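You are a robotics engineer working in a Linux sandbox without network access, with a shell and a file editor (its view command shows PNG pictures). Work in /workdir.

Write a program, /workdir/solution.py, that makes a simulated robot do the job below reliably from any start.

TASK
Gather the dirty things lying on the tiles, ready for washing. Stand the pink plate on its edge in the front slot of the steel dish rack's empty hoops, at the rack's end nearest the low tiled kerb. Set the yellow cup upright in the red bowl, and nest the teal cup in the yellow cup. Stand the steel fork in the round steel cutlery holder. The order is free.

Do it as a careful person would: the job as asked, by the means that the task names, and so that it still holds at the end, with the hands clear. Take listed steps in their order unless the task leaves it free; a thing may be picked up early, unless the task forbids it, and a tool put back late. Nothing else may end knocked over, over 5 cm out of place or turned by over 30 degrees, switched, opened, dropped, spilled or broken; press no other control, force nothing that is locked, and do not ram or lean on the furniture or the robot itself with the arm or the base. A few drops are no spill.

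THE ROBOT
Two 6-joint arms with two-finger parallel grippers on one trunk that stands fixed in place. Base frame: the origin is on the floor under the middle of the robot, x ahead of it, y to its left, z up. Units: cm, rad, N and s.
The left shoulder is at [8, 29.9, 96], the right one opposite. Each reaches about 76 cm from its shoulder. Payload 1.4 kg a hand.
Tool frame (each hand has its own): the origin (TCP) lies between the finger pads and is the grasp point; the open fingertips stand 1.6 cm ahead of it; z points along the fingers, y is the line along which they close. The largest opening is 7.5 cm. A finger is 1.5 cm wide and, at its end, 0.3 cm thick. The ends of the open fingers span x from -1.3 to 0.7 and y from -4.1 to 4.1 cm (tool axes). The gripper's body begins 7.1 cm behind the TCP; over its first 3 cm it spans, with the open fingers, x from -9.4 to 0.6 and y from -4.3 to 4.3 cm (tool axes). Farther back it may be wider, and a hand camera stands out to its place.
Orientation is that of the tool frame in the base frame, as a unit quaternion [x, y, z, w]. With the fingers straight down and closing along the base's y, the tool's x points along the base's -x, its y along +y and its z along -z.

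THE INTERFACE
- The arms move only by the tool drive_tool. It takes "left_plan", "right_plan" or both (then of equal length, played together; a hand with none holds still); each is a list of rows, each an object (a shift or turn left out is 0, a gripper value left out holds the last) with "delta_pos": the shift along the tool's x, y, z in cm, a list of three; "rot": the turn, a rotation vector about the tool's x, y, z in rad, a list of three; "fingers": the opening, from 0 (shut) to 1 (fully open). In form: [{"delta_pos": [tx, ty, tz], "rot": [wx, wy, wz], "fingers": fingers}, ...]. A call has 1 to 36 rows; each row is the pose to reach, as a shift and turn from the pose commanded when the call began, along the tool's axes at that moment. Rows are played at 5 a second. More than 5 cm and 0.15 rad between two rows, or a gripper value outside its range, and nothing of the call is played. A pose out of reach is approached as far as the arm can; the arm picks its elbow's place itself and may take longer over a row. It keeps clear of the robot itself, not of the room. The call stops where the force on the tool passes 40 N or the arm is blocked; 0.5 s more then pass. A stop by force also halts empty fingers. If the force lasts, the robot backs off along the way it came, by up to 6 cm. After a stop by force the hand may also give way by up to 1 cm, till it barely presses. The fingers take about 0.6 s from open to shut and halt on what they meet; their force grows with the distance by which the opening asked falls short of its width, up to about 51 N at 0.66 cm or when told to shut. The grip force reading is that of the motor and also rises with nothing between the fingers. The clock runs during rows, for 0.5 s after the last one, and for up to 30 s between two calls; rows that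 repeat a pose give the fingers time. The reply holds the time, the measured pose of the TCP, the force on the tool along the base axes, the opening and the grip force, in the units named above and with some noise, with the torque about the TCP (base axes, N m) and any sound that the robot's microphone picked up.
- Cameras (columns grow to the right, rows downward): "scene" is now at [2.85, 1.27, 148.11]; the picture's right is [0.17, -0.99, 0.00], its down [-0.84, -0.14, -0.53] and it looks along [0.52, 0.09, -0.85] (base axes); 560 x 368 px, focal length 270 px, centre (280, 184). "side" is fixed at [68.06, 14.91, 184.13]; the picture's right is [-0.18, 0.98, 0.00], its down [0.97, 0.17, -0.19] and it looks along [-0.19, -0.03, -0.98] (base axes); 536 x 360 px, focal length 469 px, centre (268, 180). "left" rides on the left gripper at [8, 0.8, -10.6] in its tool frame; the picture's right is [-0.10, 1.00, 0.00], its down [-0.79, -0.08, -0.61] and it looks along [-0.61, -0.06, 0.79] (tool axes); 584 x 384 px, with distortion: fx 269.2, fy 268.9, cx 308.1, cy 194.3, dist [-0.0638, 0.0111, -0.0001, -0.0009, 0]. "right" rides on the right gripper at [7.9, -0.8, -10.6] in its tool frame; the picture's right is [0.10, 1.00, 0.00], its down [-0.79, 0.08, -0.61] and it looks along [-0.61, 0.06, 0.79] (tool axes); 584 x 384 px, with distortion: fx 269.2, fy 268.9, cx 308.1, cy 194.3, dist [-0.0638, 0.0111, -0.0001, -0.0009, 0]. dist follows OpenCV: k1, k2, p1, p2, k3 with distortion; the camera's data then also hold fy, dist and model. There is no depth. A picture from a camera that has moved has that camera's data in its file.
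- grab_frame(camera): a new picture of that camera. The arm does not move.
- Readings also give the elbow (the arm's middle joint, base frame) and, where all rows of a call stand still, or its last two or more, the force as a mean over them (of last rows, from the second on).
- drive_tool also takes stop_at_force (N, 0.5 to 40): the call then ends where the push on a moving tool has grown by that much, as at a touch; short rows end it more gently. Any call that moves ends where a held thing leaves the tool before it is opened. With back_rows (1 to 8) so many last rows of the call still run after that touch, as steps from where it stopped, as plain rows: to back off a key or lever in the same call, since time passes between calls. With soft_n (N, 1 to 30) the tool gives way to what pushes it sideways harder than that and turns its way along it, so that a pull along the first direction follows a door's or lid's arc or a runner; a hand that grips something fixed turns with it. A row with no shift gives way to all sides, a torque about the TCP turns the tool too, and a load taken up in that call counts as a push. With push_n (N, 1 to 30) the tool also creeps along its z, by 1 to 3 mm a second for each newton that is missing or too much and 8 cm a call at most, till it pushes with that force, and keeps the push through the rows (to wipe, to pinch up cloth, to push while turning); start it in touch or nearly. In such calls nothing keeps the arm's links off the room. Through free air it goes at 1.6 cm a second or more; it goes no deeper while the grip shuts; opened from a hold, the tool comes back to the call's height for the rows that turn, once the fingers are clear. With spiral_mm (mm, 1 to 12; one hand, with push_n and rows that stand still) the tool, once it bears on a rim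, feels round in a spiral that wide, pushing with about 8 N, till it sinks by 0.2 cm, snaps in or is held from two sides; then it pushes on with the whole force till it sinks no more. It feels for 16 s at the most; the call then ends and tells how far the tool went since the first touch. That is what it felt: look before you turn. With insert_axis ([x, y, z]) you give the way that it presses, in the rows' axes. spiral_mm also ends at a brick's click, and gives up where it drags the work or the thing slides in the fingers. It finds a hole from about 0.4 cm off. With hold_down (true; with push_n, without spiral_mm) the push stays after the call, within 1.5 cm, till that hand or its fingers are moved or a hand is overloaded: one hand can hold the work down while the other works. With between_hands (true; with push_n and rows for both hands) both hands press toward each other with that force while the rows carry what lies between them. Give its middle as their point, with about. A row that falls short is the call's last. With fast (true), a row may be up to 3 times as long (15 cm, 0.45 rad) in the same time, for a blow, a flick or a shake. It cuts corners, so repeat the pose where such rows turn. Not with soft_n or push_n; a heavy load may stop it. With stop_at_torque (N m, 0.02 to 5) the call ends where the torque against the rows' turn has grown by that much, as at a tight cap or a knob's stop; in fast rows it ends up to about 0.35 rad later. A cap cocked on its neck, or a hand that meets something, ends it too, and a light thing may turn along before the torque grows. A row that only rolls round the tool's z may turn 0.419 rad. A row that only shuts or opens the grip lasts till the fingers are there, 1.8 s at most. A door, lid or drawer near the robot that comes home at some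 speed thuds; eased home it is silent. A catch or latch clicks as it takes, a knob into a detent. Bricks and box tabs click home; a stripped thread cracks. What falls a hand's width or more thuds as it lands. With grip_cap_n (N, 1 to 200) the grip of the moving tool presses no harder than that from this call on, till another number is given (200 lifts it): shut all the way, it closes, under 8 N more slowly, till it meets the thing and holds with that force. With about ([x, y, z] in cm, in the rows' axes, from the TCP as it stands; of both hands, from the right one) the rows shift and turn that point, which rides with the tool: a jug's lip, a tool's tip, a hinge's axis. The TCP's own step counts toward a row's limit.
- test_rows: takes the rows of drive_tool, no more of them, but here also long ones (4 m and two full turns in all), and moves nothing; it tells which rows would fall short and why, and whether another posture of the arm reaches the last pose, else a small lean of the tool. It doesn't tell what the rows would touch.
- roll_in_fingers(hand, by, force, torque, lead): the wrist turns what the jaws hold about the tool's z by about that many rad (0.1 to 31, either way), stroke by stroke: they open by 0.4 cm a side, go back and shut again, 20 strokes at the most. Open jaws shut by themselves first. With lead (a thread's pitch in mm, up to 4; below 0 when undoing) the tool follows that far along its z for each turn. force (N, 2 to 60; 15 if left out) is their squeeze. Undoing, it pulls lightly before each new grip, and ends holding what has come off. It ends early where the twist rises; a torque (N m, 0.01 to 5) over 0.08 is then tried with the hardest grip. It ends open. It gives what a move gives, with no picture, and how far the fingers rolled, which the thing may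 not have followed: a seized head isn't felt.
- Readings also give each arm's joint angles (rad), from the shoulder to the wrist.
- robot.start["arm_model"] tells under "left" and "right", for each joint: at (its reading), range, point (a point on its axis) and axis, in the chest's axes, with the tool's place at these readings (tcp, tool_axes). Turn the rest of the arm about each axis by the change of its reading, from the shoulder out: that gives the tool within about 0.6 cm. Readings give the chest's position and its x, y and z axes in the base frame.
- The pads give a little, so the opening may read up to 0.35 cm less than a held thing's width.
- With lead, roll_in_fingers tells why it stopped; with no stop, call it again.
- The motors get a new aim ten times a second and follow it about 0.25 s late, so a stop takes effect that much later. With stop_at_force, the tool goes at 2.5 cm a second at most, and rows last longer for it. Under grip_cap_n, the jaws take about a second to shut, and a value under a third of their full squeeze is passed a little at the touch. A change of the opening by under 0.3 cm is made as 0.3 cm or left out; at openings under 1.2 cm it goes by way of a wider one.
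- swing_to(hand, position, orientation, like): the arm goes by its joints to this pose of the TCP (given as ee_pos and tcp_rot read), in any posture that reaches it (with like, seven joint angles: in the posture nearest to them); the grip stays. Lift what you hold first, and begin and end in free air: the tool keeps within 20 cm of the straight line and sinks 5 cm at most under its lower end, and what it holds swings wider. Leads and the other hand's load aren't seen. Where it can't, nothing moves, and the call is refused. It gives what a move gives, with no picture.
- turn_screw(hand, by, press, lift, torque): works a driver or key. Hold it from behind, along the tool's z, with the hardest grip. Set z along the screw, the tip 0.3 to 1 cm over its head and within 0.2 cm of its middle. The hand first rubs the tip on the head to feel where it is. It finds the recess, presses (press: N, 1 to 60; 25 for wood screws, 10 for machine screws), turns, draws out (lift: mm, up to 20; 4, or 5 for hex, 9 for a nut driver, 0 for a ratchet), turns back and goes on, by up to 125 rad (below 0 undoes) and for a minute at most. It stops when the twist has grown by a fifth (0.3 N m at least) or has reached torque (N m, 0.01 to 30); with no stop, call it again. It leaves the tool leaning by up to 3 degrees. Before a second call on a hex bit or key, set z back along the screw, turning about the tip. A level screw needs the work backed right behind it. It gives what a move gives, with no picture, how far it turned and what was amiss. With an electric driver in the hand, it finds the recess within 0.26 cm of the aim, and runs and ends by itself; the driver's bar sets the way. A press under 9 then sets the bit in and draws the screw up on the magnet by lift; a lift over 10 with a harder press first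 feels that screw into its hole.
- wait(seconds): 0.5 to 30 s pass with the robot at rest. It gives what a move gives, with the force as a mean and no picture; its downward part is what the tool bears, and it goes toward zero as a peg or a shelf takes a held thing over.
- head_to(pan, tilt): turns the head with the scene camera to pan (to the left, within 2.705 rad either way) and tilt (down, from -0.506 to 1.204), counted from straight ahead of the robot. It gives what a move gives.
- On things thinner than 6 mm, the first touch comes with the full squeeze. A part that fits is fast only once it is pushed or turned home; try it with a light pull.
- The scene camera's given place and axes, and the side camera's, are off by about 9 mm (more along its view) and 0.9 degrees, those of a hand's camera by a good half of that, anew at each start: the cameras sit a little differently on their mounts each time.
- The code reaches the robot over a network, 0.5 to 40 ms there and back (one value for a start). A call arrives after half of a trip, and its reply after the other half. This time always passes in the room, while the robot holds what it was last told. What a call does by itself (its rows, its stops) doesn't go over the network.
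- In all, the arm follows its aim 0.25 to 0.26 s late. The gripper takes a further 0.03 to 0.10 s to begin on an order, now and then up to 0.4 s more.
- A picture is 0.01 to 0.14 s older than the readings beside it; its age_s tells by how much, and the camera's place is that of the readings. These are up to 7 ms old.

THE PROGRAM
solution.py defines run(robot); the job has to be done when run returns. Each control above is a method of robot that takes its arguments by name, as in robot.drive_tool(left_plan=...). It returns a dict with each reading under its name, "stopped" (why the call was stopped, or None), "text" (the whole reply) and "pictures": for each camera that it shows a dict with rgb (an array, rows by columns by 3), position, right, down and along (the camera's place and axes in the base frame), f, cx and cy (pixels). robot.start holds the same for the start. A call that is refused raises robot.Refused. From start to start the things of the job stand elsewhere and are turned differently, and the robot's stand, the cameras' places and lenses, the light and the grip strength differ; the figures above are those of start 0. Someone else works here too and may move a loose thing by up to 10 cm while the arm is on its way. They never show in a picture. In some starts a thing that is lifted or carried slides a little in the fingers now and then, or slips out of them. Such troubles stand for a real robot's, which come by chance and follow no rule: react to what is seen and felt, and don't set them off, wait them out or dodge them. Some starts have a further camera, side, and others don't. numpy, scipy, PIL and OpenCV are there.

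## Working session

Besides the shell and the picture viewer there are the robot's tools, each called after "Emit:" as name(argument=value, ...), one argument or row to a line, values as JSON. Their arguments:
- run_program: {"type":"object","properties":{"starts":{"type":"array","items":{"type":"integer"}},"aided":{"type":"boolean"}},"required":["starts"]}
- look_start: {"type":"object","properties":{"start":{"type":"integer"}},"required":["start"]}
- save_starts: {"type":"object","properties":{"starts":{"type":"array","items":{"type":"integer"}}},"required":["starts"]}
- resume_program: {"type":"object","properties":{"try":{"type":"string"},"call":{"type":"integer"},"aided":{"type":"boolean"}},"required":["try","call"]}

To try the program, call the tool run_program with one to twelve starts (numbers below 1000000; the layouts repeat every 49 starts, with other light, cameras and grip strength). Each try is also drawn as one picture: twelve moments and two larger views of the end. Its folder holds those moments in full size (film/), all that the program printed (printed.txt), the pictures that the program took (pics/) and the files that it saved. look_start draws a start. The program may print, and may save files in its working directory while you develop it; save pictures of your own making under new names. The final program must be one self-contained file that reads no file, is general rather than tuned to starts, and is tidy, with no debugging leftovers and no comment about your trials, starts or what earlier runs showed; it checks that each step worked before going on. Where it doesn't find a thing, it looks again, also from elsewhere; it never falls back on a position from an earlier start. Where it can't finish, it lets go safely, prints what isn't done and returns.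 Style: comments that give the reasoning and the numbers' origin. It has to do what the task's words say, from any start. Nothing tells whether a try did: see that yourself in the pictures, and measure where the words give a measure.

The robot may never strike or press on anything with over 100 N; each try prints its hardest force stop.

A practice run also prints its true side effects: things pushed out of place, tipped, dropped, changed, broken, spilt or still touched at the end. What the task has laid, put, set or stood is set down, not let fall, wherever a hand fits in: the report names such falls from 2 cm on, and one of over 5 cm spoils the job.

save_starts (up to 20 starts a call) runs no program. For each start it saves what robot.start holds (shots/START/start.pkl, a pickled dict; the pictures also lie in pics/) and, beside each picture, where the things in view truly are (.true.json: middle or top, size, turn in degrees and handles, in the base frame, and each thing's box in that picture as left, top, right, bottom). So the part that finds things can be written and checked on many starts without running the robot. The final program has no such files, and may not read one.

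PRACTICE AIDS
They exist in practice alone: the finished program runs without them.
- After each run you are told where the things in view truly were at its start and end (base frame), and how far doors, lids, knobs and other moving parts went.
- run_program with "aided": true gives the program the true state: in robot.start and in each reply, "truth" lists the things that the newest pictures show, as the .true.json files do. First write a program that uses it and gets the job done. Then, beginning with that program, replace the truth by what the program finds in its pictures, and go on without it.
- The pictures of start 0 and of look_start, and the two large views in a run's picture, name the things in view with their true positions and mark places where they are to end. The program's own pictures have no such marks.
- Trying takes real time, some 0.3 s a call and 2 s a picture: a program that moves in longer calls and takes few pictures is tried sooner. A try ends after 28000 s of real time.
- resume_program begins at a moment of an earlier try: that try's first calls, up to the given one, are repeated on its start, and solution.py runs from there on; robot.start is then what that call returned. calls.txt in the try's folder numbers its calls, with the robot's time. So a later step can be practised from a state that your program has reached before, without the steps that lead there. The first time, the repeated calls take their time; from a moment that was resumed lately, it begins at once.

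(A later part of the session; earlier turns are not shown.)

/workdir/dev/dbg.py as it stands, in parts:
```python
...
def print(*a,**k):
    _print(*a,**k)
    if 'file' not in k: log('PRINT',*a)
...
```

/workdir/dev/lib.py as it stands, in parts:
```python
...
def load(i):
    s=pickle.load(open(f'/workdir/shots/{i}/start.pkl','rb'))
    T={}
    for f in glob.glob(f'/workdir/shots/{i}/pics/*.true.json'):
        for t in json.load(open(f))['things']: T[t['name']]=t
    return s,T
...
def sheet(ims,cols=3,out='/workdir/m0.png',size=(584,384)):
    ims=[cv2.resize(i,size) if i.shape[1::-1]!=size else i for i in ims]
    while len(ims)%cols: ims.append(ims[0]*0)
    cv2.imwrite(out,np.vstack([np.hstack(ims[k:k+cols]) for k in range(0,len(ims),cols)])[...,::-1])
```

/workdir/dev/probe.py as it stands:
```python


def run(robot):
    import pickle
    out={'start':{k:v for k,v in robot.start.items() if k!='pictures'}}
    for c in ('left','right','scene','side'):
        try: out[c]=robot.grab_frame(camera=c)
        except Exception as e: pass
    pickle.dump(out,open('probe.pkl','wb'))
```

Emit:
run_program(
  starts=[411111,576635,852016,47536,748580,400829,84241,252802,182735,597913,754126,396868],
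)

```text
start 411111: the program ran to its end; ended at 240 s after 121 calls; force stops 0; side effects: none; picture: runs/063_start411111/film.png
truly, at the start (base frame, cm): pink plate middle [49.1, 15.3, 76.7], turned -1.0 degrees; left front plate slot top [75.4, 11.5, 84.5], turned -86.0 degrees; yellow cup middle [49.0, -10.8, 79.0], turned -73.0 degrees; dirty bowl top [24.5, 21.1, 76.0], turned 96.0 degrees; teal cup middle [38.6, -5.5, 79.0], turned 5.0 degrees; dirty cup top [49.0, -10.8, 75.6], turned -73.0 degrees; fork middle [24.9, -14.4, 76.1], turned 134.0 degrees; spoon holder top [47.0, -23.2, 75.4], turned 1.0 degrees; steel spoon holder middle [47.0, -23.2, 80.8], turned 1.0 degrees; red bowl middle [24.5, 21.1, 78.2], turned 96.0 degrees; steel wok turner middle [53.0, -49.5, 85.1], turned -153.0 degrees; big wash pot middle [44.5, -53.9, 81.3], turned -99.0 degrees; blue scouring sponge middle [62.0, -20.8, 75.9]; small white bowl middle [77.3, -14.0, 92.6], turned 15.0 degrees; mint green pan middle [76.0, -13.5, 88.8], turned 157.0 degrees
truly, at the end (base frame, cm): pink plate middle [76.7, 11.4, 94.6], turned 110.0 degrees; left front plate slot top [75.4, 11.5, 84.5], turned -86.0 degrees; yellow cup middle [24.4, 21.3, 80.0], turned 40.0 degrees; dirty bowl top [24.5, 21.1, 76.0], turned 96.0 degrees; teal cup middle [24.4, 21.3, 84.9], turned 110.0 degrees; dirty cup top [24.4, 21.3, 76.6], turned 40.0 degrees; fork middle [48.2, -21.7, 83.3], turned -133.0 degrees; spoon holder top [47.1, -23.2, 75.4], turned 1.0 degrees; red bowl middle [24.5, 21.1, 78.2], turned 96.0 degrees; big wash pot middle [44.5, -53.9, 81.3], turned -99.0 degrees; steel wok turner middle [53.0, -49.5, 85.1], turned -153.0 degrees
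All four things are in their places.

start 576635: the program ran to its end; ended at 275 s after 128 calls; force stops 0; side effects: none; picture: runs/063_start576635/film.png
truly, at the start (base frame, cm): pink plate middle [46.5, 23.5, 76.7], turned -85.0 degrees; left front plate slot top [76.5, 19.4, 84.5], turned -85.0 degrees; yellow cup middle [50.1, 5.5, 79.0], turned 1.0 degrees; dirty bowl top [26.9, 18.8, 76.0], turned -85.0 degrees; teal cup middle [39.3, 2.7, 79.0], turned 68.0 degrees; dirty cup top [50.1, 5.5, 75.6], turned 1.0 degrees; fork middle [28.1, -10.9, 76.1], turned 103.0 degrees; spoon holder top [48.3, -9.7, 75.4], turned 17.0 degrees; big wash pot middle [46.4, -46.4, 81.3], turned -98.0 degrees; red bowl middle [26.9, 18.8, 78.2], turned -85.0 degrees; steel wok turner middle [54.9, -41.8, 85.1], turned -152.0 degrees; steel spoon holder middle [48.3, -9.7, 80.8], turned 17.0 degrees; blue scouring sponge middle [63.5, -13.0, 75.9]
truly, at the end (base frame, cm): pink plate middle [77.8, 19.4, 94.5], turned 119.0 degrees; left front plate slot top [76.5, 19.4, 84.5], turned -85.0 degrees; yellow cup middle [27.1, 19.3, 80.0], turned -63.0 degrees; dirty bowl top [26.9, 18.8, 76.0], turned -85.0 degrees; teal cup middle [27.1, 19.3, 84.5], turned 117.0 degrees; dirty cup top [27.1, 19.3, 76.6], turned -63.0 degrees; fork middle [50.2, -10.0, 83.3], turned 165.0 degrees; spoon holder top [48.3, -9.8, 75.4], turned 17.0 degrees; big wash pot middle [46.4, -46.4, 81.3], turned -98.0 degrees; red bowl middle [26.9, 18.8, 78.2], turned -85.0 degrees; steel wok turner middle [54.9, -41.8, 85.1], turned -152.0 degrees
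fork: the fork is not where it was
All four things are in their places.

start 852016: the program ran to its end; ended at 233 s after 138 calls; force stops 0; side effects: none; picture: runs/063_start852016/film.png
truly, at the start (base frame, cm): pink plate middle [53.2, 0.9, 76.7], turned 104.0 degrees; left front plate slot top [78.6, -5.4, 84.5], turned -88.0 degrees; yellow cup middle [54.7, -19.7, 79.0], turned -88.0 degrees; dirty bowl top [28.6, -7.2, 76.0], turned -95.0 degrees; teal cup middle [39.3, -22.3, 79.0], turned 7.0 degrees; dirty cup top [54.7, -19.7, 75.6], turned -88.0 degrees; fork middle [28.8, -36.6, 76.1], turned 110.0 degrees; spoon holder top [49.2, -32.0, 75.4], turned -88.0 degrees; steel spoon holder middle [49.2, -32.0, 80.8], turned -88.0 degrees; red bowl middle [28.6, -7.2, 78.2], turned -95.0 degrees
truly, at the end (base frame, cm): pink plate middle [79.9, -5.6, 94.4], turned -29.0 degrees; left front plate slot top [78.6, -5.4, 84.5], turned -88.0 degrees; yellow cup middle [28.6, -6.9, 80.0], turned -111.0 degrees; dirty bowl top [28.6, -7.3, 76.0], turned -95.0 degrees; teal cup middle [28.6, -6.9, 84.5], turned 69.0 degrees; dirty cup top [28.6, -6.9, 76.6], turned -111.0 degrees; fork middle [50.8, -33.1, 83.3], turned 144.0 degrees; spoon holder top [49.3, -32.0, 75.4], turned -87.0 degrees; big wash pot middle [45.5, -69.8, 81.3], turned -101.0 degrees
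truly, parts that move: blue tap lever turns from 0 (shut) to 90 (open) degrees: 0 at the start, 0 to 0 on the way, 0 at the end
teal cup: the fingers missed the teal cup
All four things are in their places.

start 47536: the program ran to its end; ended at 216 s after 117 calls; force stops 0; side effects: spoon holder was pushed out of place; picture: runs/063_start47536/film.png
truly, at the start (base frame, cm): pink plate middle [51.8, 13.0, 76.7], turned 86.0 degrees; left front plate slot top [79.2, 7.8, 84.5], turned -93.0 degrees; yellow cup middle [53.9, -4.0, 79.0], turned -93.0 degrees; dirty bowl top [28.9, 18.6, 76.0], turned 11.0 degrees; teal cup middle [34.7, 1.8, 79.0], turned 168.0 degrees; dirty cup top [53.9, -4.0, 75.6], turned -93.0 degrees; fork middle [27.2, -22.8, 76.1], turned 106.0 degrees; spoon holder top [46.9, -27.7, 75.4], turned -174.0 degrees; steel spoon holder middle [46.9, -27.7, 80.8], turned -174.0 degrees; red bowl middle [28.9, 18.6, 78.2], turned 11.0 degrees; steel wok turner middle [48.8, -49.6, 85.1], turned -161.0 degrees; big wash pot middle [39.7, -52.8, 81.3], turned -106.0 degrees; blue scouring sponge middle [61.5, -22.4, 75.9]; small white bowl middle [77.6, -17.8, 92.6], turned 7.0 degrees; mint green pan middle [76.4, -17.1, 88.8], turned 149.0 degrees; blue bowl middle [83.2, -28.6, 94.7], turned -18.0 degrees
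truly, at the end (base frame, cm): pink plate middle [80.4, 7.5, 94.4], turned -114.0 degrees; left front plate slot top [79.2, 7.8, 84.5], turned -93.0 degrees; yellow cup middle [28.8, 20.0, 80.0], turned -72.0 degrees; dirty bowl top [28.9, 18.6, 76.0], turned 11.0 degrees; teal cup middle [28.8, 19.9, 85.0], turned -135.0 degrees; dirty cup top [28.8, 20.0, 76.6], turned -72.0 degrees; fork middle [47.0, -26.3, 83.3], turned -178.0 degrees; spoon holder top [45.2, -26.4, 75.4], turned -139.0 degrees; big wash pot middle [39.7, -52.8, 81.3], turned -106.0 degrees; steel wok turner middle [48.8, -49.6, 85.1], turned -161.0 degrees; steel spoon holder middle [45.2, -26.4, 80.8], turned -139.0 degrees; red bowl middle [28.9, 18.6, 78.2], turned 11.0 degrees
truly, parts that move: blue tap lever turns from 0 (shut) to 90 (open) degrees: 0 at the start, 0 to 0 on the way, 0 at the end
All four things are in their places.

start 748580: the program ran to its end; ended at 321 s after 159 calls; force stops 0; side effects: none; picture: runs/063_start748580/film.png
truly, at the start (base frame, cm): pink plate middle [51.5, 11.7, 76.7], turned 3.0 degrees; left front plate slot top [77.9, 2.8, 84.5], turned -92.0 degrees; yellow cup middle [52.9, -9.5, 79.0], turned -92.0 degrees; dirty bowl top [27.0, 10.1, 76.0], turned 162.0 degrees; teal cup middle [42.3, -8.9, 79.0], turned 110.0 degrees; dirty cup top [52.9, -9.5, 75.6], turned -92.0 degrees; fork middle [23.3, -18.7, 76.1], turned 66.0 degrees; spoon holder top [46.5, -21.2, 75.4], turned -92.0 degrees; red bowl middle [27.0, 10.1, 78.2], turned 162.0 degrees; steel spoon holder middle [46.5, -21.2, 80.8], turned -92.0 degrees
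truly, at the end (base frame, cm): pink plate middle [78.3, 2.3, 95.1], turned -99.0 degrees; left front plate slot top [77.9, 2.8, 84.5], turned -92.0 degrees; yellow cup middle [26.0, 10.1, 80.0], turned -15.0 degrees; dirty bowl top [26.5, 9.9, 76.0], turned 159.0 degrees; teal cup middle [26.0, 10.1, 84.9], turned -151.0 degrees; dirty cup top [26.0, 10.1, 76.6], turned -15.0 degrees; fork middle [48.2, -21.4, 83.3], turned 176.0 degrees; spoon holder top [46.5, -21.2, 75.4], turned -92.0 degrees; big wash pot middle [39.7, -58.6, 81.3], turned -105.0 degrees; steel wok turner middle [48.7, -55.1, 85.1], turned -160.0 degrees
All four things are in their places.

start 400829: the program ran to its end; ended at 206 s after 117 calls; force stops 0; side effects: none; picture: runs/063_start400829/film.png
truly, at the start (base frame, cm): pink plate middle [55.3, 28.4, 76.7], turned -6.0 degrees; left front plate slot top [82.1, 23.1, 84.5], turned -83.0 degrees; yellow cup middle [59.2, 7.1, 79.0], turned -83.0 degrees; dirty bowl top [32.2, 24.4, 76.0], turned -89.0 degrees; teal cup middle [46.0, 1.1, 79.0], turned 94.0 degrees; dirty cup top [59.2, 7.1, 75.6], turned -83.0 degrees; fork middle [34.9, 0.9, 76.1], turned -92.0 degrees; big wash pot middle [53.9, -43.5, 81.3], turned -96.0 degrees; steel wok turner middle [62.2, -38.7, 85.1], turned -151.0 degrees; steel spoon holder middle [55.4, -13.4, 80.8], turned 166.0 degrees; red bowl middle [32.2, 24.4, 78.2], turned -89.0 degrees; blue scouring sponge middle [70.0, -9.7, 75.9]
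truly, at the end (base frame, cm): pink plate middle [83.0, 23.0, 95.2], turned 97.0 degrees; left front plate slot top [82.1, 23.1, 84.5], turned -83.0 degrees; yellow cup middle [32.9, 24.8, 80.0], turned 0.0 degrees; dirty bowl top [32.2, 24.4, 76.0], turned -89.0 degrees; teal cup middle [32.9, 24.8, 84.5], turned 52.0 degrees; dirty cup top [32.9, 24.8, 76.6], turned 0.0 degrees; fork middle [57.3, -13.9, 83.3], turned 165.0 degrees; red bowl middle [32.2, 24.4, 78.2], turned -89.0 degrees
All four things are in their places.

start 84241: the program ran to its end; ended at 324 s after 162 calls; force stops 0; side effects: none; picture: runs/063_start84241/film.png
truly, at the start (base frame, cm): pink plate middle [52.2, 35.1, 76.7], turned 42.0 degrees; left front plate slot top [75.1, 49.8, 84.5], turned -46.0 degrees; yellow cup middle [63.6, 19.1, 79.0], turned -31.0 degrees; dirty bowl top [28.0, 23.0, 76.0], turned 132.0 degrees; teal cup middle [54.1, 11.8, 79.0], turned -121.0 degrees; dirty cup top [63.6, 19.1, 75.6], turned -31.0 degrees; fork middle [42.6, 7.0, 76.1], turned -45.0 degrees; spoon holder top [70.6, 10.4, 75.4], turned -46.0 degrees; red bowl middle [28.0, 23.0, 78.2], turned 132.0 degrees
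truly, at the end (base frame, cm): pink plate middle [76.1, 50.5, 94.5], turned -36.0 degrees; left front plate slot top [75.1, 49.8, 84.5], turned -46.0 degrees; yellow cup middle [27.1, 24.0, 80.0], turned -114.0 degrees; dirty bowl top [28.0, 23.0, 76.0], turned 132.0 degrees; teal cup middle [27.1, 24.0, 84.6], turned 143.0 degrees; dirty cup top [27.1, 24.0, 76.6], turned -114.0 degrees; fork middle [72.3, 9.8, 83.3], turned 164.0 degrees; spoon holder top [70.6, 10.5, 75.4], turned -46.0 degrees; red bowl middle [28.0, 23.0, 78.2], turned 132.0 degrees
teal cup: the teal cup is not where it was
All four things are in their places.

start 252802: the program ran to its end; ended at 207 s after 112 calls; force stops 0; side effects: none; picture: runs/063_start252802/film.png
truly, at the start (base frame, cm): pink plate middle [50.5, 29.2, 76.7], turned -88.0 degrees; left front plate slot top [80.3, 23.8, 84.5], turned -88.0 degrees; yellow cup middle [53.5, 9.2, 79.0], turned 4.0 degrees; dirty bowl top [29.1, 28.6, 76.0], turned -168.0 degrees; teal cup middle [40.6, 12.5, 79.0], turned 178.0 degrees; dirty cup top [53.5, 9.2, 75.6], turned 4.0 degrees; fork middle [32.2, -5.3, 76.1], turned -155.0 degrees; spoon holder top [51.2, -5.0, 75.4], turned -168.0 degrees; big wash pot middle [47.2, -40.6, 81.3], turned -101.0 degrees; steel wok turner middle [55.9, -36.4, 85.1], turned -155.0 degrees; red bowl middle [29.1, 28.6, 78.2], turned -168.0 degrees; steel spoon holder middle [51.2, -5.0, 80.8], turned -168.0 degrees; blue scouring sponge middle [65.8, -8.1, 75.9]; blue tap lever middle [38.2, -51.9, 120.2], turned to 0.0 degrees (shut 0.0, open 90.0)
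truly, at the end (base frame, cm): pink plate middle [81.6, 23.6, 94.6], turned 78.0 degrees; left front plate slot top [80.3, 23.8, 84.5], turned -88.0 degrees; yellow cup middle [29.2, 28.6, 80.0], turned -76.0 degrees; dirty bowl top [29.1, 28.6, 76.0], turned -168.0 degrees; teal cup middle [29.2, 28.6, 84.5], turned -178.0 degrees; dirty cup top [29.2, 28.6, 76.6], turned -76.0 degrees; fork middle [52.7, -5.3, 83.3], turned 161.0 degrees; spoon holder top [51.0, -4.8, 75.4], turned -168.0 degrees; red bowl middle [29.1, 28.6, 78.2], turned -168.0 degrees; white soap tub middle [48.2, -69.9, 107.6], turned 20.0 degrees; big wash pot middle [47.2, -40.6, 81.3], turned -101.0 degrees
truly, parts that move: blue tap lever turns from 0 (shut) to 90 (open) degrees: 0 at the start, 0 to 0 on the way, 0 at the end
All four things are in their places.

start 182735: the program ran to its end; ended at 255 s after 135 calls; force stops 0; side effects: none; picture: runs/063_start182735/film.png
truly, at the start (base frame, cm): pink plate middle [52.8, 25.3, 76.7], turned -97.0 degrees; left front plate slot top [79.4, 19.2, 84.5], turned -90.0 degrees; yellow cup middle [50.4, 7.8, 79.0], turned 97.0 degrees; dirty bowl top [27.8, 23.9, 76.0], turned 91.0 degrees; teal cup middle [41.0, 8.1, 79.0], turned 89.0 degrees; dirty cup top [50.4, 7.8, 75.6], turned 97.0 degrees; fork middle [31.8, -13.1, 76.1], turned 33.0 degrees; spoon holder top [48.6, -5.3, 75.4], turned -16.0 degrees; steel wok turner middle [52.2, -39.7, 85.1], turned -158.0 degrees; big wash pot middle [43.4, -43.5, 81.3], turned -103.0 degrees; steel spoon holder middle [48.6, -5.3, 80.8], turned -16.0 degrees; blue scouring sponge middle [63.4, -11.9, 75.9]; red bowl middle [27.8, 23.9, 78.2], turned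 91.0 degrees; old pipe offcut middle [75.0, -53.4, 74.8], turned -90.0 degrees
truly, at the end (base frame, cm): pink plate middle [80.7, 19.1, 94.6], turned 105.0 degrees; left front plate slot top [79.4, 19.2, 84.5], turned -90.0 degrees; yellow cup middle [28.5, 24.2, 80.0], turned -139.0 degrees; dirty bowl top [27.8, 23.9, 76.0], turned 91.0 degrees; teal cup middle [28.5, 24.2, 84.5], turned 169.0 degrees; dirty cup top [28.5, 24.2, 76.6], turned -139.0 degrees; fork middle [49.2, -7.1, 83.4], turned 100.0 degrees; spoon holder top [48.6, -5.3, 75.4], turned -16.0 degrees; red bowl middle [27.8, 23.9, 78.2], turned 91.0 degrees; big wash pot middle [43.4, -43.5, 81.3], turned -103.0 degrees; white soap tub middle [43.1, -72.9, 107.6], turned 18.0 degrees; steel wok turner middle [52.2, -39.7, 85.1], turned -158.0 degrees
truly, parts that move: blue tap lever turns from 0 (shut) to 90 (open) degrees: 0 at the start, 0 to 0 on the way, 0 at the end
yellow cup: the fingers missed the yellow cup
All four things are in their places.

start 597913: the program ran to its end; ended at 480 s after 214 calls; force stops 0; side effects: none; picture: runs/063_start597913/film.png
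truly, at the start (base frame, cm): pink plate middle [49.9, 18.2, 76.7], turned 2.0 degrees; left front plate slot top [76.2, 11.5, 84.5], turned -87.0 degrees; yellow cup middle [52.3, -2.8, 79.0], turned -87.0 degrees; dirty bowl top [26.4, 24.5, 76.0], turned -91.0 degrees; teal cup middle [41.4, -0.5, 79.0], turned -113.0 degrees; dirty cup top [52.3, -2.8, 75.6], turned -87.0 degrees; fork middle [25.4, -6.2, 76.1], turned -31.0 degrees; spoon holder top [46.8, -15.1, 75.4], turned -87.0 degrees; steel spoon holder middle [46.8, -15.1, 80.8], turned -87.0 degrees; steel wok turner middle [51.9, -48.7, 85.1], turned -155.0 degrees; big wash pot middle [43.2, -52.9, 81.3], turned -100.0 degrees; blue scouring sponge middle [61.7, -20.4, 75.9]; red bowl middle [26.4, 24.5, 78.2], turned -91.0 degrees; small white bowl middle [77.2, -14.1, 92.6], turned 13.0 degrees; mint green pan middle [76.0, -13.5, 88.8], turned 155.0 degrees
truly, at the end (base frame, cm): pink plate middle [77.4, 11.4, 94.4], turned 119.0 degrees; left front plate slot top [76.2, 11.5, 84.5], turned -87.0 degrees; yellow cup middle [26.5, 24.7, 80.0], turned -38.0 degrees; dirty bowl top [26.3, 24.6, 76.0], turned -91.0 degrees; teal cup middle [26.5, 24.8, 84.5], turned -167.0 degrees; dirty cup top [26.5, 24.7, 76.6], turned -38.0 degrees; fork middle [48.6, -15.0, 83.3], turned -177.0 degrees; spoon holder top [46.8, -15.1, 75.4], turned -87.0 degrees; red bowl middle [26.3, 24.6, 78.2], turned -91.0 degrees; big wash pot middle [43.2, -52.9, 81.3], turned -100.0 degrees; steel wok turner middle [51.9, -48.7, 85.1], turned -155.0 degrees; white soap tub middle [44.3, -82.3, 107.6], turned 21.0 degrees
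yellow cup: the yellow cup is not where it was
yellow cup: the fingers missed the yellow cup
yellow cup: no arm can take the yellow cup and bring it to its place
pink plate: no arm can take the pink plate and bring it to its place
pink plate: no arm can take the pink plate and bring it to its place
fork: the right arm was stopped: stopped in row 5 (right hand): the held thing left the tool; the commanded pose is now the measured one
yellow cup: no arm can take the yellow cup and bring it to its place
All four things are in their places.

start 754126: the program ran to its end; ended at 193 s after 113 calls; force stops 0; side effects: none; picture: runs/063_start754126/film.png
truly, at the start (base frame, cm): pink plate middle [51.0, 40.8, 76.7], turned -100.0 degrees; left front plate slot top [78.7, 35.5, 84.5], turned -86.0 degrees; yellow cup middle [55.1, 20.6, 79.0], turned -86.0 degrees; dirty bowl top [28.4, 34.3, 76.0], turned 7.0 degrees; teal cup middle [33.8, 15.1, 79.0], turned 102.0 degrees; dirty cup top [55.1, 20.6, 75.6], turned -86.0 degrees; fork middle [24.5, 13.0, 76.1], turned 83.0 degrees; spoon holder top [49.9, 8.2, 75.4], turned -86.0 degrees; big wash pot middle [47.3, -29.7, 81.3], turned -99.0 degrees; steel wok turner middle [55.8, -25.3, 85.1], turned -154.0 degrees; red bowl middle [28.4, 34.3, 78.2], turned 7.0 degrees
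truly, at the end (base frame, cm): pink plate middle [79.0, 35.0, 95.1], turned 87.0 degrees; left front plate slot top [78.7, 35.5, 84.5], turned -86.0 degrees; yellow cup middle [29.0, 35.0, 80.0], turned -147.0 degrees; dirty bowl top [28.4, 34.3, 76.0], turned 7.0 degrees; teal cup middle [29.0, 35.0, 85.0], turned -159.0 degrees; dirty cup top [29.0, 35.0, 76.6], turned -147.0 degrees; fork middle [50.9, 6.6, 83.3], turned 123.0 degrees; spoon holder top [50.0, 8.2, 75.4], turned -86.0 degrees; big wash pot middle [47.3, -29.7, 81.3], turned -99.0 degrees; steel wok turner middle [55.8, -25.3, 85.1], turned -154.0 degrees; red bowl middle [28.4, 34.3, 78.2], turned 7.0 degrees
All four things are in their places.

start 396868: the program ran to its end; ended at 324 s after 166 calls; force stops 0; side effects: none; picture: runs/063_start396868/film.png
truly, at the start (base frame, cm): pink plate middle [45.5, 28.6, 76.7], turned -46.0 degrees; left front plate slot top [71.6, 44.0, 84.5], turned -46.0 degrees; yellow cup middle [58.0, 15.6, 79.0], turned -59.0 degrees; dirty bowl top [29.8, 13.3, 76.0], turned 38.0 degrees; teal cup middle [50.4, 8.7, 79.0], turned -134.0 degrees; dirty cup top [58.0, 15.6, 75.6], turned -59.0 degrees; fork middle [55.1, -12.3, 76.1], turned -75.0 degrees; plaster chip middle [28.6, 81.8, 75.1], turned 24.0 degrees
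truly, at the end (base frame, cm): pink plate middle [72.2, 44.0, 95.1], turned -53.0 degrees; left front plate slot top [71.6, 44.0, 84.5], turned -46.0 degrees; yellow cup middle [30.0, 13.0, 80.0], turned -130.0 degrees; dirty bowl top [29.8, 13.3, 76.0], turned 38.0 degrees; teal cup middle [30.0, 13.0, 84.5], turned 153.0 degrees; dirty cup top [30.0, 13.0, 76.6], turned -130.0 degrees; fork middle [73.2, 1.3, 83.3], turned 164.0 degrees
fork: the fingers missed the fork
All four things are in their places.
```

View /workdir/runs/063_start47536/film.png

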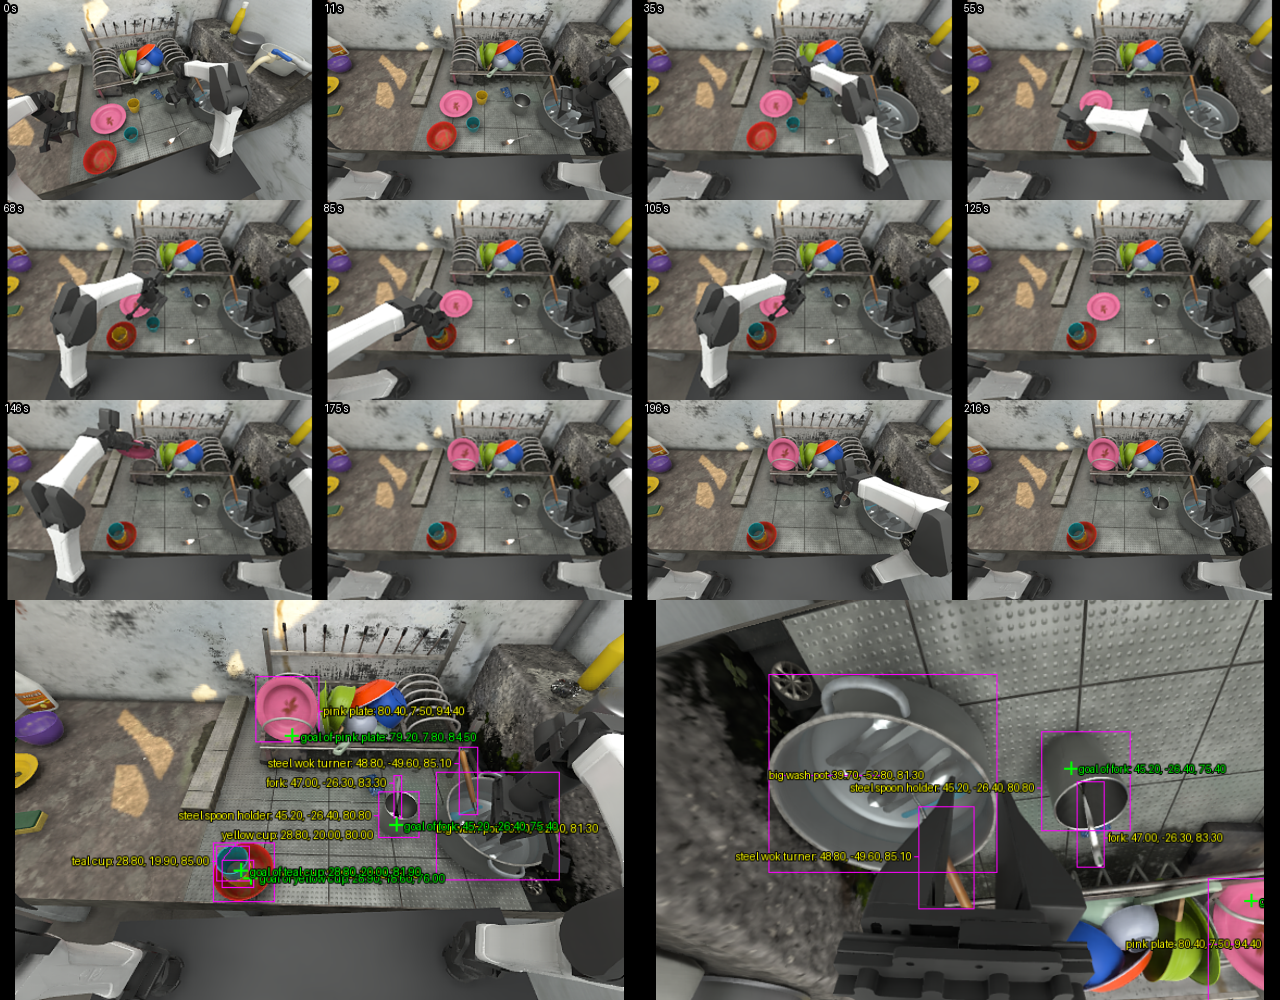

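```bash
cd /workdir && head -14 runs/063_start47536/calls.txt; ls runs/063_start47536/pics | grep png | tr '\n' ' '; cp dev/probe.py solution.py
```

```text
1 2.6 s head_to
2 4.1 s drive_tool
3 5.7 s drive_tool
4 9.1 s drive_tool
5 11.0 s drive_tool
6 11.1 s grab_frame
7 15.9 s drive_tool
8 16.0 s grab_frame
9 22.1 s drive_tool
10 22.1 s grab_frame
11 25.1 s drive_tool
12 25.1 s grab_frame
13 29.4 s drive_tool
14 29.5 s grab_frame
000_left.png 000_right.png 000_scene.png 000_side.png 008_scene.png 010_right.png 013_right.png 015_right.png 018_right.png 020_right.png 023_right.png 033_right.png 045_scene.png 048_left.png 050_left.png 053_left.png 061_left.png 071_scene.png 074_left.png 076_left.png 078_left.png 088_scene.png 091_left.png 100_left.png 120_scene.png 122_right.png 124_right.png 131_scene.png 140_scene.png 142_right.png 
```

```bash
cd /workdir/dev && python3 -c "
from lib import *
D='/workdir/runs/063_start47536/pics/'
sheet([cv2.imread(D+n+'.png')[...,::-1] for n in ('000_right','000_side','000_scene','008_scene')],2)"; cat ../runs/063_start47536/pics/000_right.json
```

```text
{"position": [31.88, -30.91, 98.8], "right": [-0.0942, 0.9955, 0.008], "down": [0.7961, 0.0704, 0.601], "along": [0.5978, 0.063, -0.7992], "f": 269.2, "cx": 308.1, "cy": 194.3, "fy": 268.9, "dist": [-0.0638, 0.0111, -0.0001, -0.0009, 0], "model": "radial", "age_s": 0.041}
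```

View /workdir/m0.png

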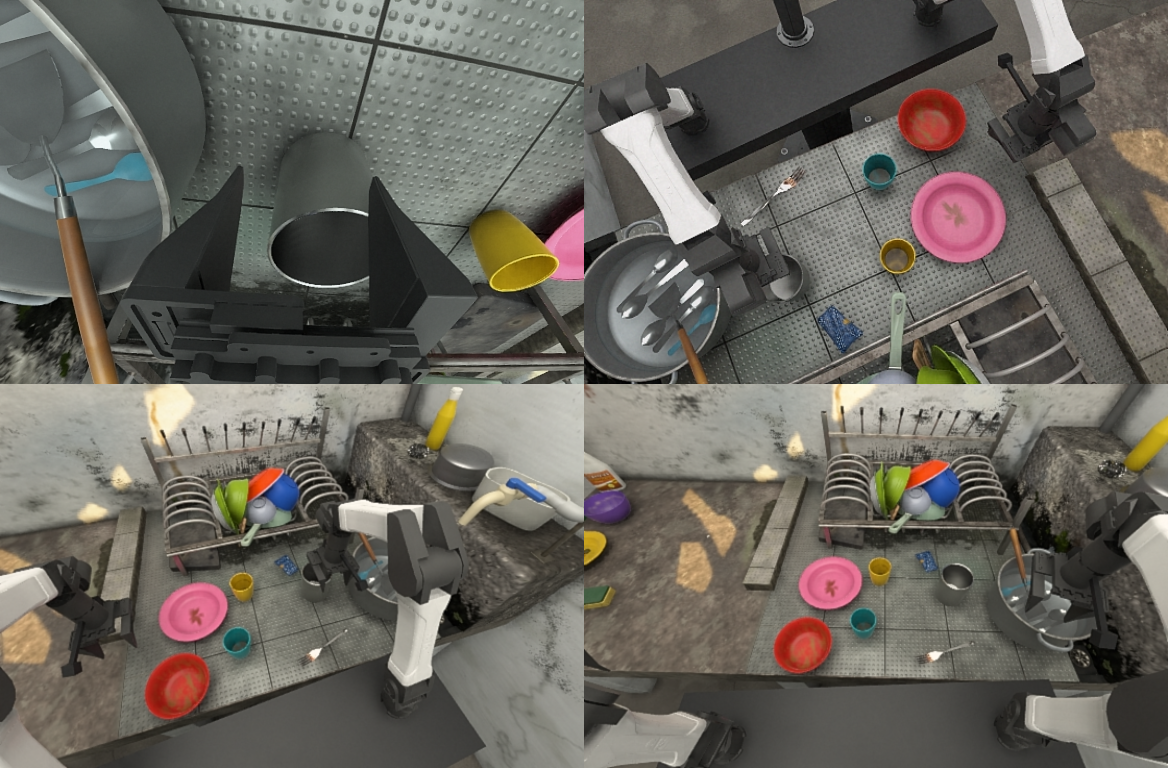

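Emit:
resume_program(
  try="063_start47536",
  call=3,
  aided=true,
)

```text
start 47536: the program ran to its end; ended at 6 s after 4 calls; force stops 0; side effects: none; picture: runs/064_start47536/film.png
truly, at the start (base frame, cm): pink plate middle [51.8, 13.0, 76.7], turned 86.0 degrees; left front plate slot top [79.2, 7.8, 84.5], turned -93.0 degrees; yellow cup middle [53.9, -4.0, 79.0], turned -93.0 degrees; dirty bowl top [28.9, 18.6, 76.0], turned 11.0 degrees; teal cup middle [34.7, 1.8, 79.0], turned 168.0 degrees; dirty cup top [53.9, -4.0, 75.6], turned -93.0 degrees; fork middle [27.2, -22.8, 76.1], turned 106.0 degrees; spoon holder top [46.9, -27.7, 75.4], turned -174.0 degrees; steel spoon holder middle [46.9, -27.7, 80.8], turned -174.0 degrees; red bowl middle [28.9, 18.6, 78.2], turned 11.0 degrees; steel wok turner middle [48.8, -49.6, 85.1], turned -161.0 degrees; big wash pot middle [39.7, -52.8, 81.3], turned -106.0 degrees; blue scouring sponge middle [61.5, -22.4, 75.9]; small white bowl middle [77.6, -17.8, 92.6], turned 7.0 degrees; mint green pan middle [76.4, -17.1, 88.8], turned 149.0 degrees; blue bowl middle [83.2, -28.6, 94.7], turned -18.0 degrees
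truly, at the end (base frame, cm): pink plate middle [51.8, 13.0, 76.7], turned 86.0 degrees; left front plate slot top [79.2, 7.8, 84.5], turned -93.0 degrees; yellow cup middle [53.9, -4.0, 79.0], turned -93.0 degrees; dirty bowl top [28.9, 18.6, 76.0], turned 11.0 degrees; teal cup middle [34.7, 1.8, 79.0], turned 168.0 degrees; dirty cup top [53.9, -4.0, 75.6], turned -93.0 degrees; fork middle [27.2, -22.8, 76.1], turned 106.0 degrees; spoon holder top [46.9, -27.7, 75.4], turned -174.0 degrees; steel spoon holder middle [46.9, -27.7, 80.8], turned -174.0 degrees; red bowl middle [28.9, 18.6, 78.2], turned 11.0 degrees; steel wok turner middle [48.8, -49.6, 85.1], turned -161.0 degrees; big wash pot middle [39.7, -52.8, 81.3], turned -106.0 degrees; blue scouring sponge middle [61.5, -22.4, 75.9]; small white bowl middle [77.6, -17.8, 92.6], turned 7.0 degrees; mint green pan middle [76.4, -17.1, 88.8], turned 149.0 degrees; blue bowl middle [83.2, -28.6, 94.7], turned -18.0 degrees
truly, parts that move: blue tap lever turns from 0 (shut) to 90 (open) degrees: 0 at the start, 0 to 0 on the way, 0 at the end
```

Emit:
resume_program(
  try="063_start47536",
  call=5,
  aided=true,
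)

```text
start 47536: the program ran to its end; ended at 11 s after 4 calls; force stops 0; side effects: none; picture: runs/065_start47536/film.png
truly, at the start (base frame, cm): pink plate middle [51.8, 13.0, 76.7], turned 86.0 degrees; left front plate slot top [79.2, 7.8, 84.5], turned -93.0 degrees; yellow cup middle [53.9, -4.0, 79.0], turned -93.0 degrees; dirty bowl top [28.9, 18.6, 76.0], turned 11.0 degrees; teal cup middle [34.7, 1.8, 79.0], turned 168.0 degrees; dirty cup top [53.9, -4.0, 75.6], turned -93.0 degrees; fork middle [27.2, -22.8, 76.1], turned 106.0 degrees; spoon holder top [46.9, -27.7, 75.4], turned -174.0 degrees; steel spoon holder middle [46.9, -27.7, 80.8], turned -174.0 degrees; red bowl middle [28.9, 18.6, 78.2], turned 11.0 degrees; steel wok turner middle [48.8, -49.6, 85.1], turned -161.0 degrees; big wash pot middle [39.7, -52.8, 81.3], turned -106.0 degrees; blue scouring sponge middle [61.5, -22.4, 75.9]; small white bowl middle [77.6, -17.8, 92.6], turned 7.0 degrees; mint green pan middle [76.4, -17.1, 88.8], turned 149.0 degrees; blue bowl middle [83.2, -28.6, 94.7], turned -18.0 degrees
truly, at the end (base frame, cm): pink plate middle [51.8, 13.0, 76.7], turned 86.0 degrees; left front plate slot top [79.2, 7.8, 84.5], turned -93.0 degrees; yellow cup middle [53.9, -4.0, 79.0], turned -93.0 degrees; dirty bowl top [28.9, 18.6, 76.0], turned 11.0 degrees; teal cup middle [34.7, 1.8, 79.0], turned 168.0 degrees; dirty cup top [53.9, -4.0, 75.6], turned -93.0 degrees; fork middle [27.2, -22.8, 76.1], turned 106.0 degrees; spoon holder top [46.9, -27.7, 75.4], turned -174.0 degrees; big wash pot middle [39.7, -52.8, 81.3], turned -106.0 degrees; steel wok turner middle [48.8, -49.6, 85.1], turned -161.0 degrees; steel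 spoon holder middle [46.9, -27.7, 80.8], turned -174.0 degrees; red bowl middle [28.9, 18.6, 78.2], turned 11.0 degrees
truly, parts that move: blue tap lever turns from 0 (shut) to 90 (open) degrees: 0 at the start, 0 to 0 on the way, 0 at the end
```

```bash
cd /workdir && tail -26 runs/063_start47536/calls.txt | tr '\n' ';'; python3 -c "
import pickle
s=pickle.load(open('runs/064_start47536/probe.pkl','rb'))['start']
print({k:v for k,v in s.items() if k.startswith('right')})"
```

```text
92 165.0 s drive_tool;93 166.6 s drive_tool;94 167.5 s drive_tool;95 175.1 s drive_tool;96 175.2 s grab_frame;97 179.3 s drive_tool;98 179.4 s grab_frame;99 184.2 s drive_tool;100 184.2 s grab_frame;101 186.0 s drive_tool;102 187.7 s drive_tool;103 189.7 s drive_tool;104 191.2 s drive_tool;105 195.5 s drive_tool;106 195.6 s grab_frame;107 196.8 s drive_tool;108 197.6 s drive_tool;109 199.7 s drive_tool;110 201.4 s drive_tool;111 202.5 s drive_tool;112 204.1 s drive_tool;113 207.7 s drive_tool;114 207.7 s grab_frame;115 211.9 s drive_tool;116 211.9 s grab_frame;117 215.6 s drive_tool;{'right_ee_pos': [39.21, -30.12, 93.75], 'right_tcp_rot': [0.001, 1.0, 0.003, -0.016], 'right_force': [-0.8, 0.4, -2.5], 'right_torque': [0.01, -0.03, 0.01], 'right_finger_gap': 7.52, 'right_grasp_force': 0.1, 'right_joint angles': [-0.005, 0.44, 0.0, 1.461, 1.272, 1.564, -0.003], 'right_elbow': [19.19, -30.1, 119.91], "right joints allow a turn about the tool's z of": [2.094, -2.094]}
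```

Emit:
resume_program(
  try="063_start47536",
  call=106,
  aided=true,
)

```text
start 47536: the program ran to its end; ended at 196 s after 4 calls; force stops 0; side effects: dirty fork is still touched; picture: runs/066_start47536/film.png
truly, at the start (base frame, cm): pink plate middle [51.8, 13.0, 76.7], turned 86.0 degrees; left front plate slot top [79.2, 7.8, 84.5], turned -93.0 degrees; yellow cup middle [53.9, -4.0, 79.0], turned -93.0 degrees; dirty bowl top [28.9, 18.6, 76.0], turned 11.0 degrees; teal cup middle [34.7, 1.8, 79.0], turned 168.0 degrees; dirty cup top [53.9, -4.0, 75.6], turned -93.0 degrees; fork middle [27.2, -22.8, 76.1], turned 106.0 degrees; spoon holder top [46.9, -27.7, 75.4], turned -174.0 degrees; steel spoon holder middle [46.9, -27.7, 80.8], turned -174.0 degrees; red bowl middle [28.9, 18.6, 78.2], turned 11.0 degrees; steel wok turner middle [48.8, -49.6, 85.1], turned -161.0 degrees; big wash pot middle [39.7, -52.8, 81.3], turned -106.0 degrees; blue scouring sponge middle [61.5, -22.4, 75.9]; small white bowl middle [77.6, -17.8, 92.6], turned 7.0 degrees; mint green pan middle [76.4, -17.1, 88.8], turned 149.0 degrees; blue bowl middle [83.2, -28.6, 94.7], turned -18.0 degrees
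truly, at the end (base frame, cm): pink plate middle [80.4, 7.5, 94.4], turned -114.0 degrees; left front plate slot top [79.2, 7.8, 84.5], turned -93.0 degrees; yellow cup middle [28.8, 20.0, 80.0], turned -72.0 degrees; teal cup middle [28.8, 19.9, 85.0], turned -135.0 degrees; fork middle [47.3, -28.9, 98.8], turned 137.0 degrees; spoon holder top [46.9, -27.7, 75.4], turned -174.0 degrees; steel spoon holder middle [46.9, -27.7, 80.8], turned -174.0 degrees; steel wok turner middle [48.8, -49.6, 85.1], turned -161.0 degrees; blue scouring sponge middle [61.5, -22.4, 75.9]; big wash pot middle [39.7, -52.8, 81.3], turned -106.0 degrees; small white bowl middle [77.6, -17.8, 92.6], turned 7.0 degrees; mint green pan middle [76.4, -17.1, 88.8], turned 149.0 degrees; blue bowl middle [83.2, -28.6, 94.7], turned -18.0 degrees; pink cup middle [84.8, -26.1, 94.0], turned -80.0 degrees; red bowl middle [28.9, 18.6, 78.2], turned 11.0 degrees; green bowl middle [83.6, -9.3, 93.5], turned -1.0 degrees
truly, parts that move: blue tap lever turns from 0 (shut) to 90 (open) degrees: 0 at the start, 0 to 0 on the way, 0 at the end
```

```bash
cd /workdir/dev && python3 -c "
from lib import *
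D='/workdir/runs/063_start47536/pics/'
ims=[]
for n in ('008_scene','045_scene','071_scene','120_scene','131_scene','140_scene'):
    im=cv2.resize(cv2.imread(D+n+'.png')[140:290,280:480,::-1],(584,438),interpolation=cv2.INTER_CUBIC); cv2.putText(im,n,(5,15),0,.5,(255,255,0),1); cv2.drawMarker(im,(272,152),(0,255,0),0,10); ims.append(im)
sheet(ims,3,size=(584,438))"
```

```text
(no output)
```

View /workdir/m0.png

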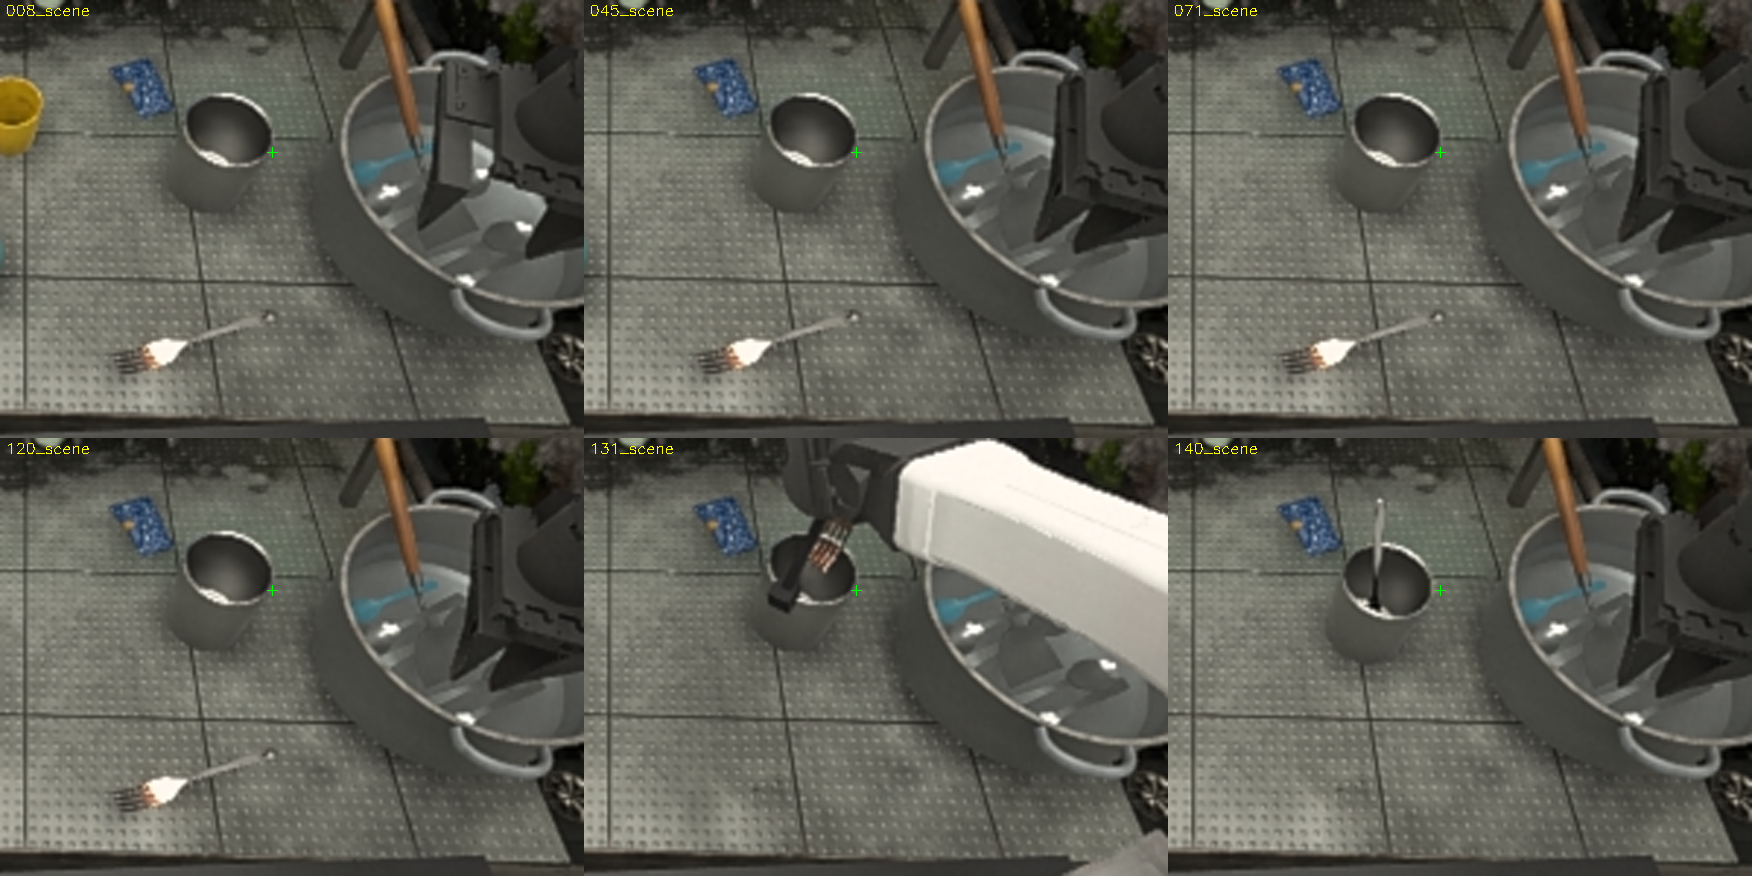

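Emit:
resume_program(
  try="063_start47536",
  call=109,
  aided=true,
)

```text
start 47536: the program ran to its end; ended at 200 s after 4 calls; force stops 0; side effects: dirty fork is still touched; picture: runs/067_start47536/film.png
truly, at the start (base frame, cm): pink plate middle [51.8, 13.0, 76.7], turned 86.0 degrees; left front plate slot top [79.2, 7.8, 84.5], turned -93.0 degrees; yellow cup middle [53.9, -4.0, 79.0], turned -93.0 degrees; dirty bowl top [28.9, 18.6, 76.0], turned 11.0 degrees; teal cup middle [34.7, 1.8, 79.0], turned 168.0 degrees; dirty cup top [53.9, -4.0, 75.6], turned -93.0 degrees; fork middle [27.2, -22.8, 76.1], turned 106.0 degrees; spoon holder top [46.9, -27.7, 75.4], turned -174.0 degrees; steel spoon holder middle [46.9, -27.7, 80.8], turned -174.0 degrees; red bowl middle [28.9, 18.6, 78.2], turned 11.0 degrees; steel wok turner middle [48.8, -49.6, 85.1], turned -161.0 degrees; big wash pot middle [39.7, -52.8, 81.3], turned -106.0 degrees; blue scouring sponge middle [61.5, -22.4, 75.9]; small white bowl middle [77.6, -17.8, 92.6], turned 7.0 degrees; mint green pan middle [76.4, -17.1, 88.8], turned 149.0 degrees; blue bowl middle [83.2, -28.6, 94.7], turned -18.0 degrees
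truly, at the end (base frame, cm): pink plate middle [80.4, 7.5, 94.4], turned -114.0 degrees; left front plate slot top [79.2, 7.8, 84.5], turned -93.0 degrees; yellow cup middle [28.8, 20.0, 80.0], turned -72.0 degrees; teal cup middle [28.8, 19.9, 85.0], turned -135.0 degrees; fork middle [47.7, -28.5, 87.6], turned 137.0 degrees; steel spoon holder middle [46.9, -27.7, 80.8], turned -174.0 degrees; blue scouring sponge middle [61.5, -22.4, 75.9]; steel wok turner middle [48.8, -49.6, 85.1], turned -161.0 degrees; big wash pot middle [39.7, -52.8, 81.3], turned -106.0 degrees; small white bowl middle [77.6, -17.8, 92.6], turned 7.0 degrees; mint green pan middle [76.4, -17.1, 88.8], turned 149.0 degrees; blue bowl middle [83.2, -28.6, 94.7], turned -18.0 degrees; pink cup middle [84.8, -26.1, 94.0], turned -80.0 degrees; wooden spatula middle [83.6, -10.0, 84.6], turned 180.0 degrees; green bowl middle [83.6, -9.3, 93.5], turned -1.0 degrees; red bowl middle [28.9, 18.6, 78.2], turned 11.0 degrees
```

Emit:
resume_program(
  try="063_start47536",
  call=110,
  aided=true,
)

```text
start 47536: the program ran to its end; ended at 202 s after 4 calls; force stops 0; side effects: dirty fork is still touched; picture: runs/068_start47536/film.png
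truly, at the start (base frame, cm): pink plate middle [51.8, 13.0, 76.7], turned 86.0 degrees; left front plate slot top [79.2, 7.8, 84.5], turned -93.0 degrees; yellow cup middle [53.9, -4.0, 79.0], turned -93.0 degrees; dirty bowl top [28.9, 18.6, 76.0], turned 11.0 degrees; teal cup middle [34.7, 1.8, 79.0], turned 168.0 degrees; dirty cup top [53.9, -4.0, 75.6], turned -93.0 degrees; fork middle [27.2, -22.8, 76.1], turned 106.0 degrees; spoon holder top [46.9, -27.7, 75.4], turned -174.0 degrees; steel spoon holder middle [46.9, -27.7, 80.8], turned -174.0 degrees; red bowl middle [28.9, 18.6, 78.2], turned 11.0 degrees; steel wok turner middle [48.8, -49.6, 85.1], turned -161.0 degrees; big wash pot middle [39.7, -52.8, 81.3], turned -106.0 degrees; blue scouring sponge middle [61.5, -22.4, 75.9]; small white bowl middle [77.6, -17.8, 92.6], turned 7.0 degrees; mint green pan middle [76.4, -17.1, 88.8], turned 149.0 degrees; blue bowl middle [83.2, -28.6, 94.7], turned -18.0 degrees
truly, at the end (base frame, cm): pink plate middle [80.4, 7.5, 94.4], turned -114.0 degrees; left front plate slot top [79.2, 7.8, 84.5], turned -93.0 degrees; yellow cup middle [28.8, 20.0, 80.0], turned -72.0 degrees; teal cup middle [28.8, 19.9, 85.0], turned -135.0 degrees; fork middle [47.8, -28.5, 84.6], turned 136.0 degrees; spoon holder top [46.9, -27.7, 75.4], turned -174.0 degrees; steel spoon holder middle [46.9, -27.7, 80.8], turned -174.0 degrees; blue scouring sponge middle [61.5, -22.4, 75.9]; steel wok turner middle [48.8, -49.6, 85.1], turned -161.0 degrees; big wash pot middle [39.7, -52.8, 81.3], turned -106.0 degrees; small white bowl middle [77.6, -17.8, 92.6], turned 7.0 degrees; mint green pan middle [76.4, -17.1, 88.8], turned 149.0 degrees; blue bowl middle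 [83.2, -28.6, 94.7], turned -18.0 degrees; pink cup middle [84.8, -26.1, 94.0], turned -80.0 degrees; wooden spatula middle [83.6, -10.0, 84.6], turned 180.0 degrees; green bowl middle [83.6, -9.3, 93.5], turned -1.0 degrees
```

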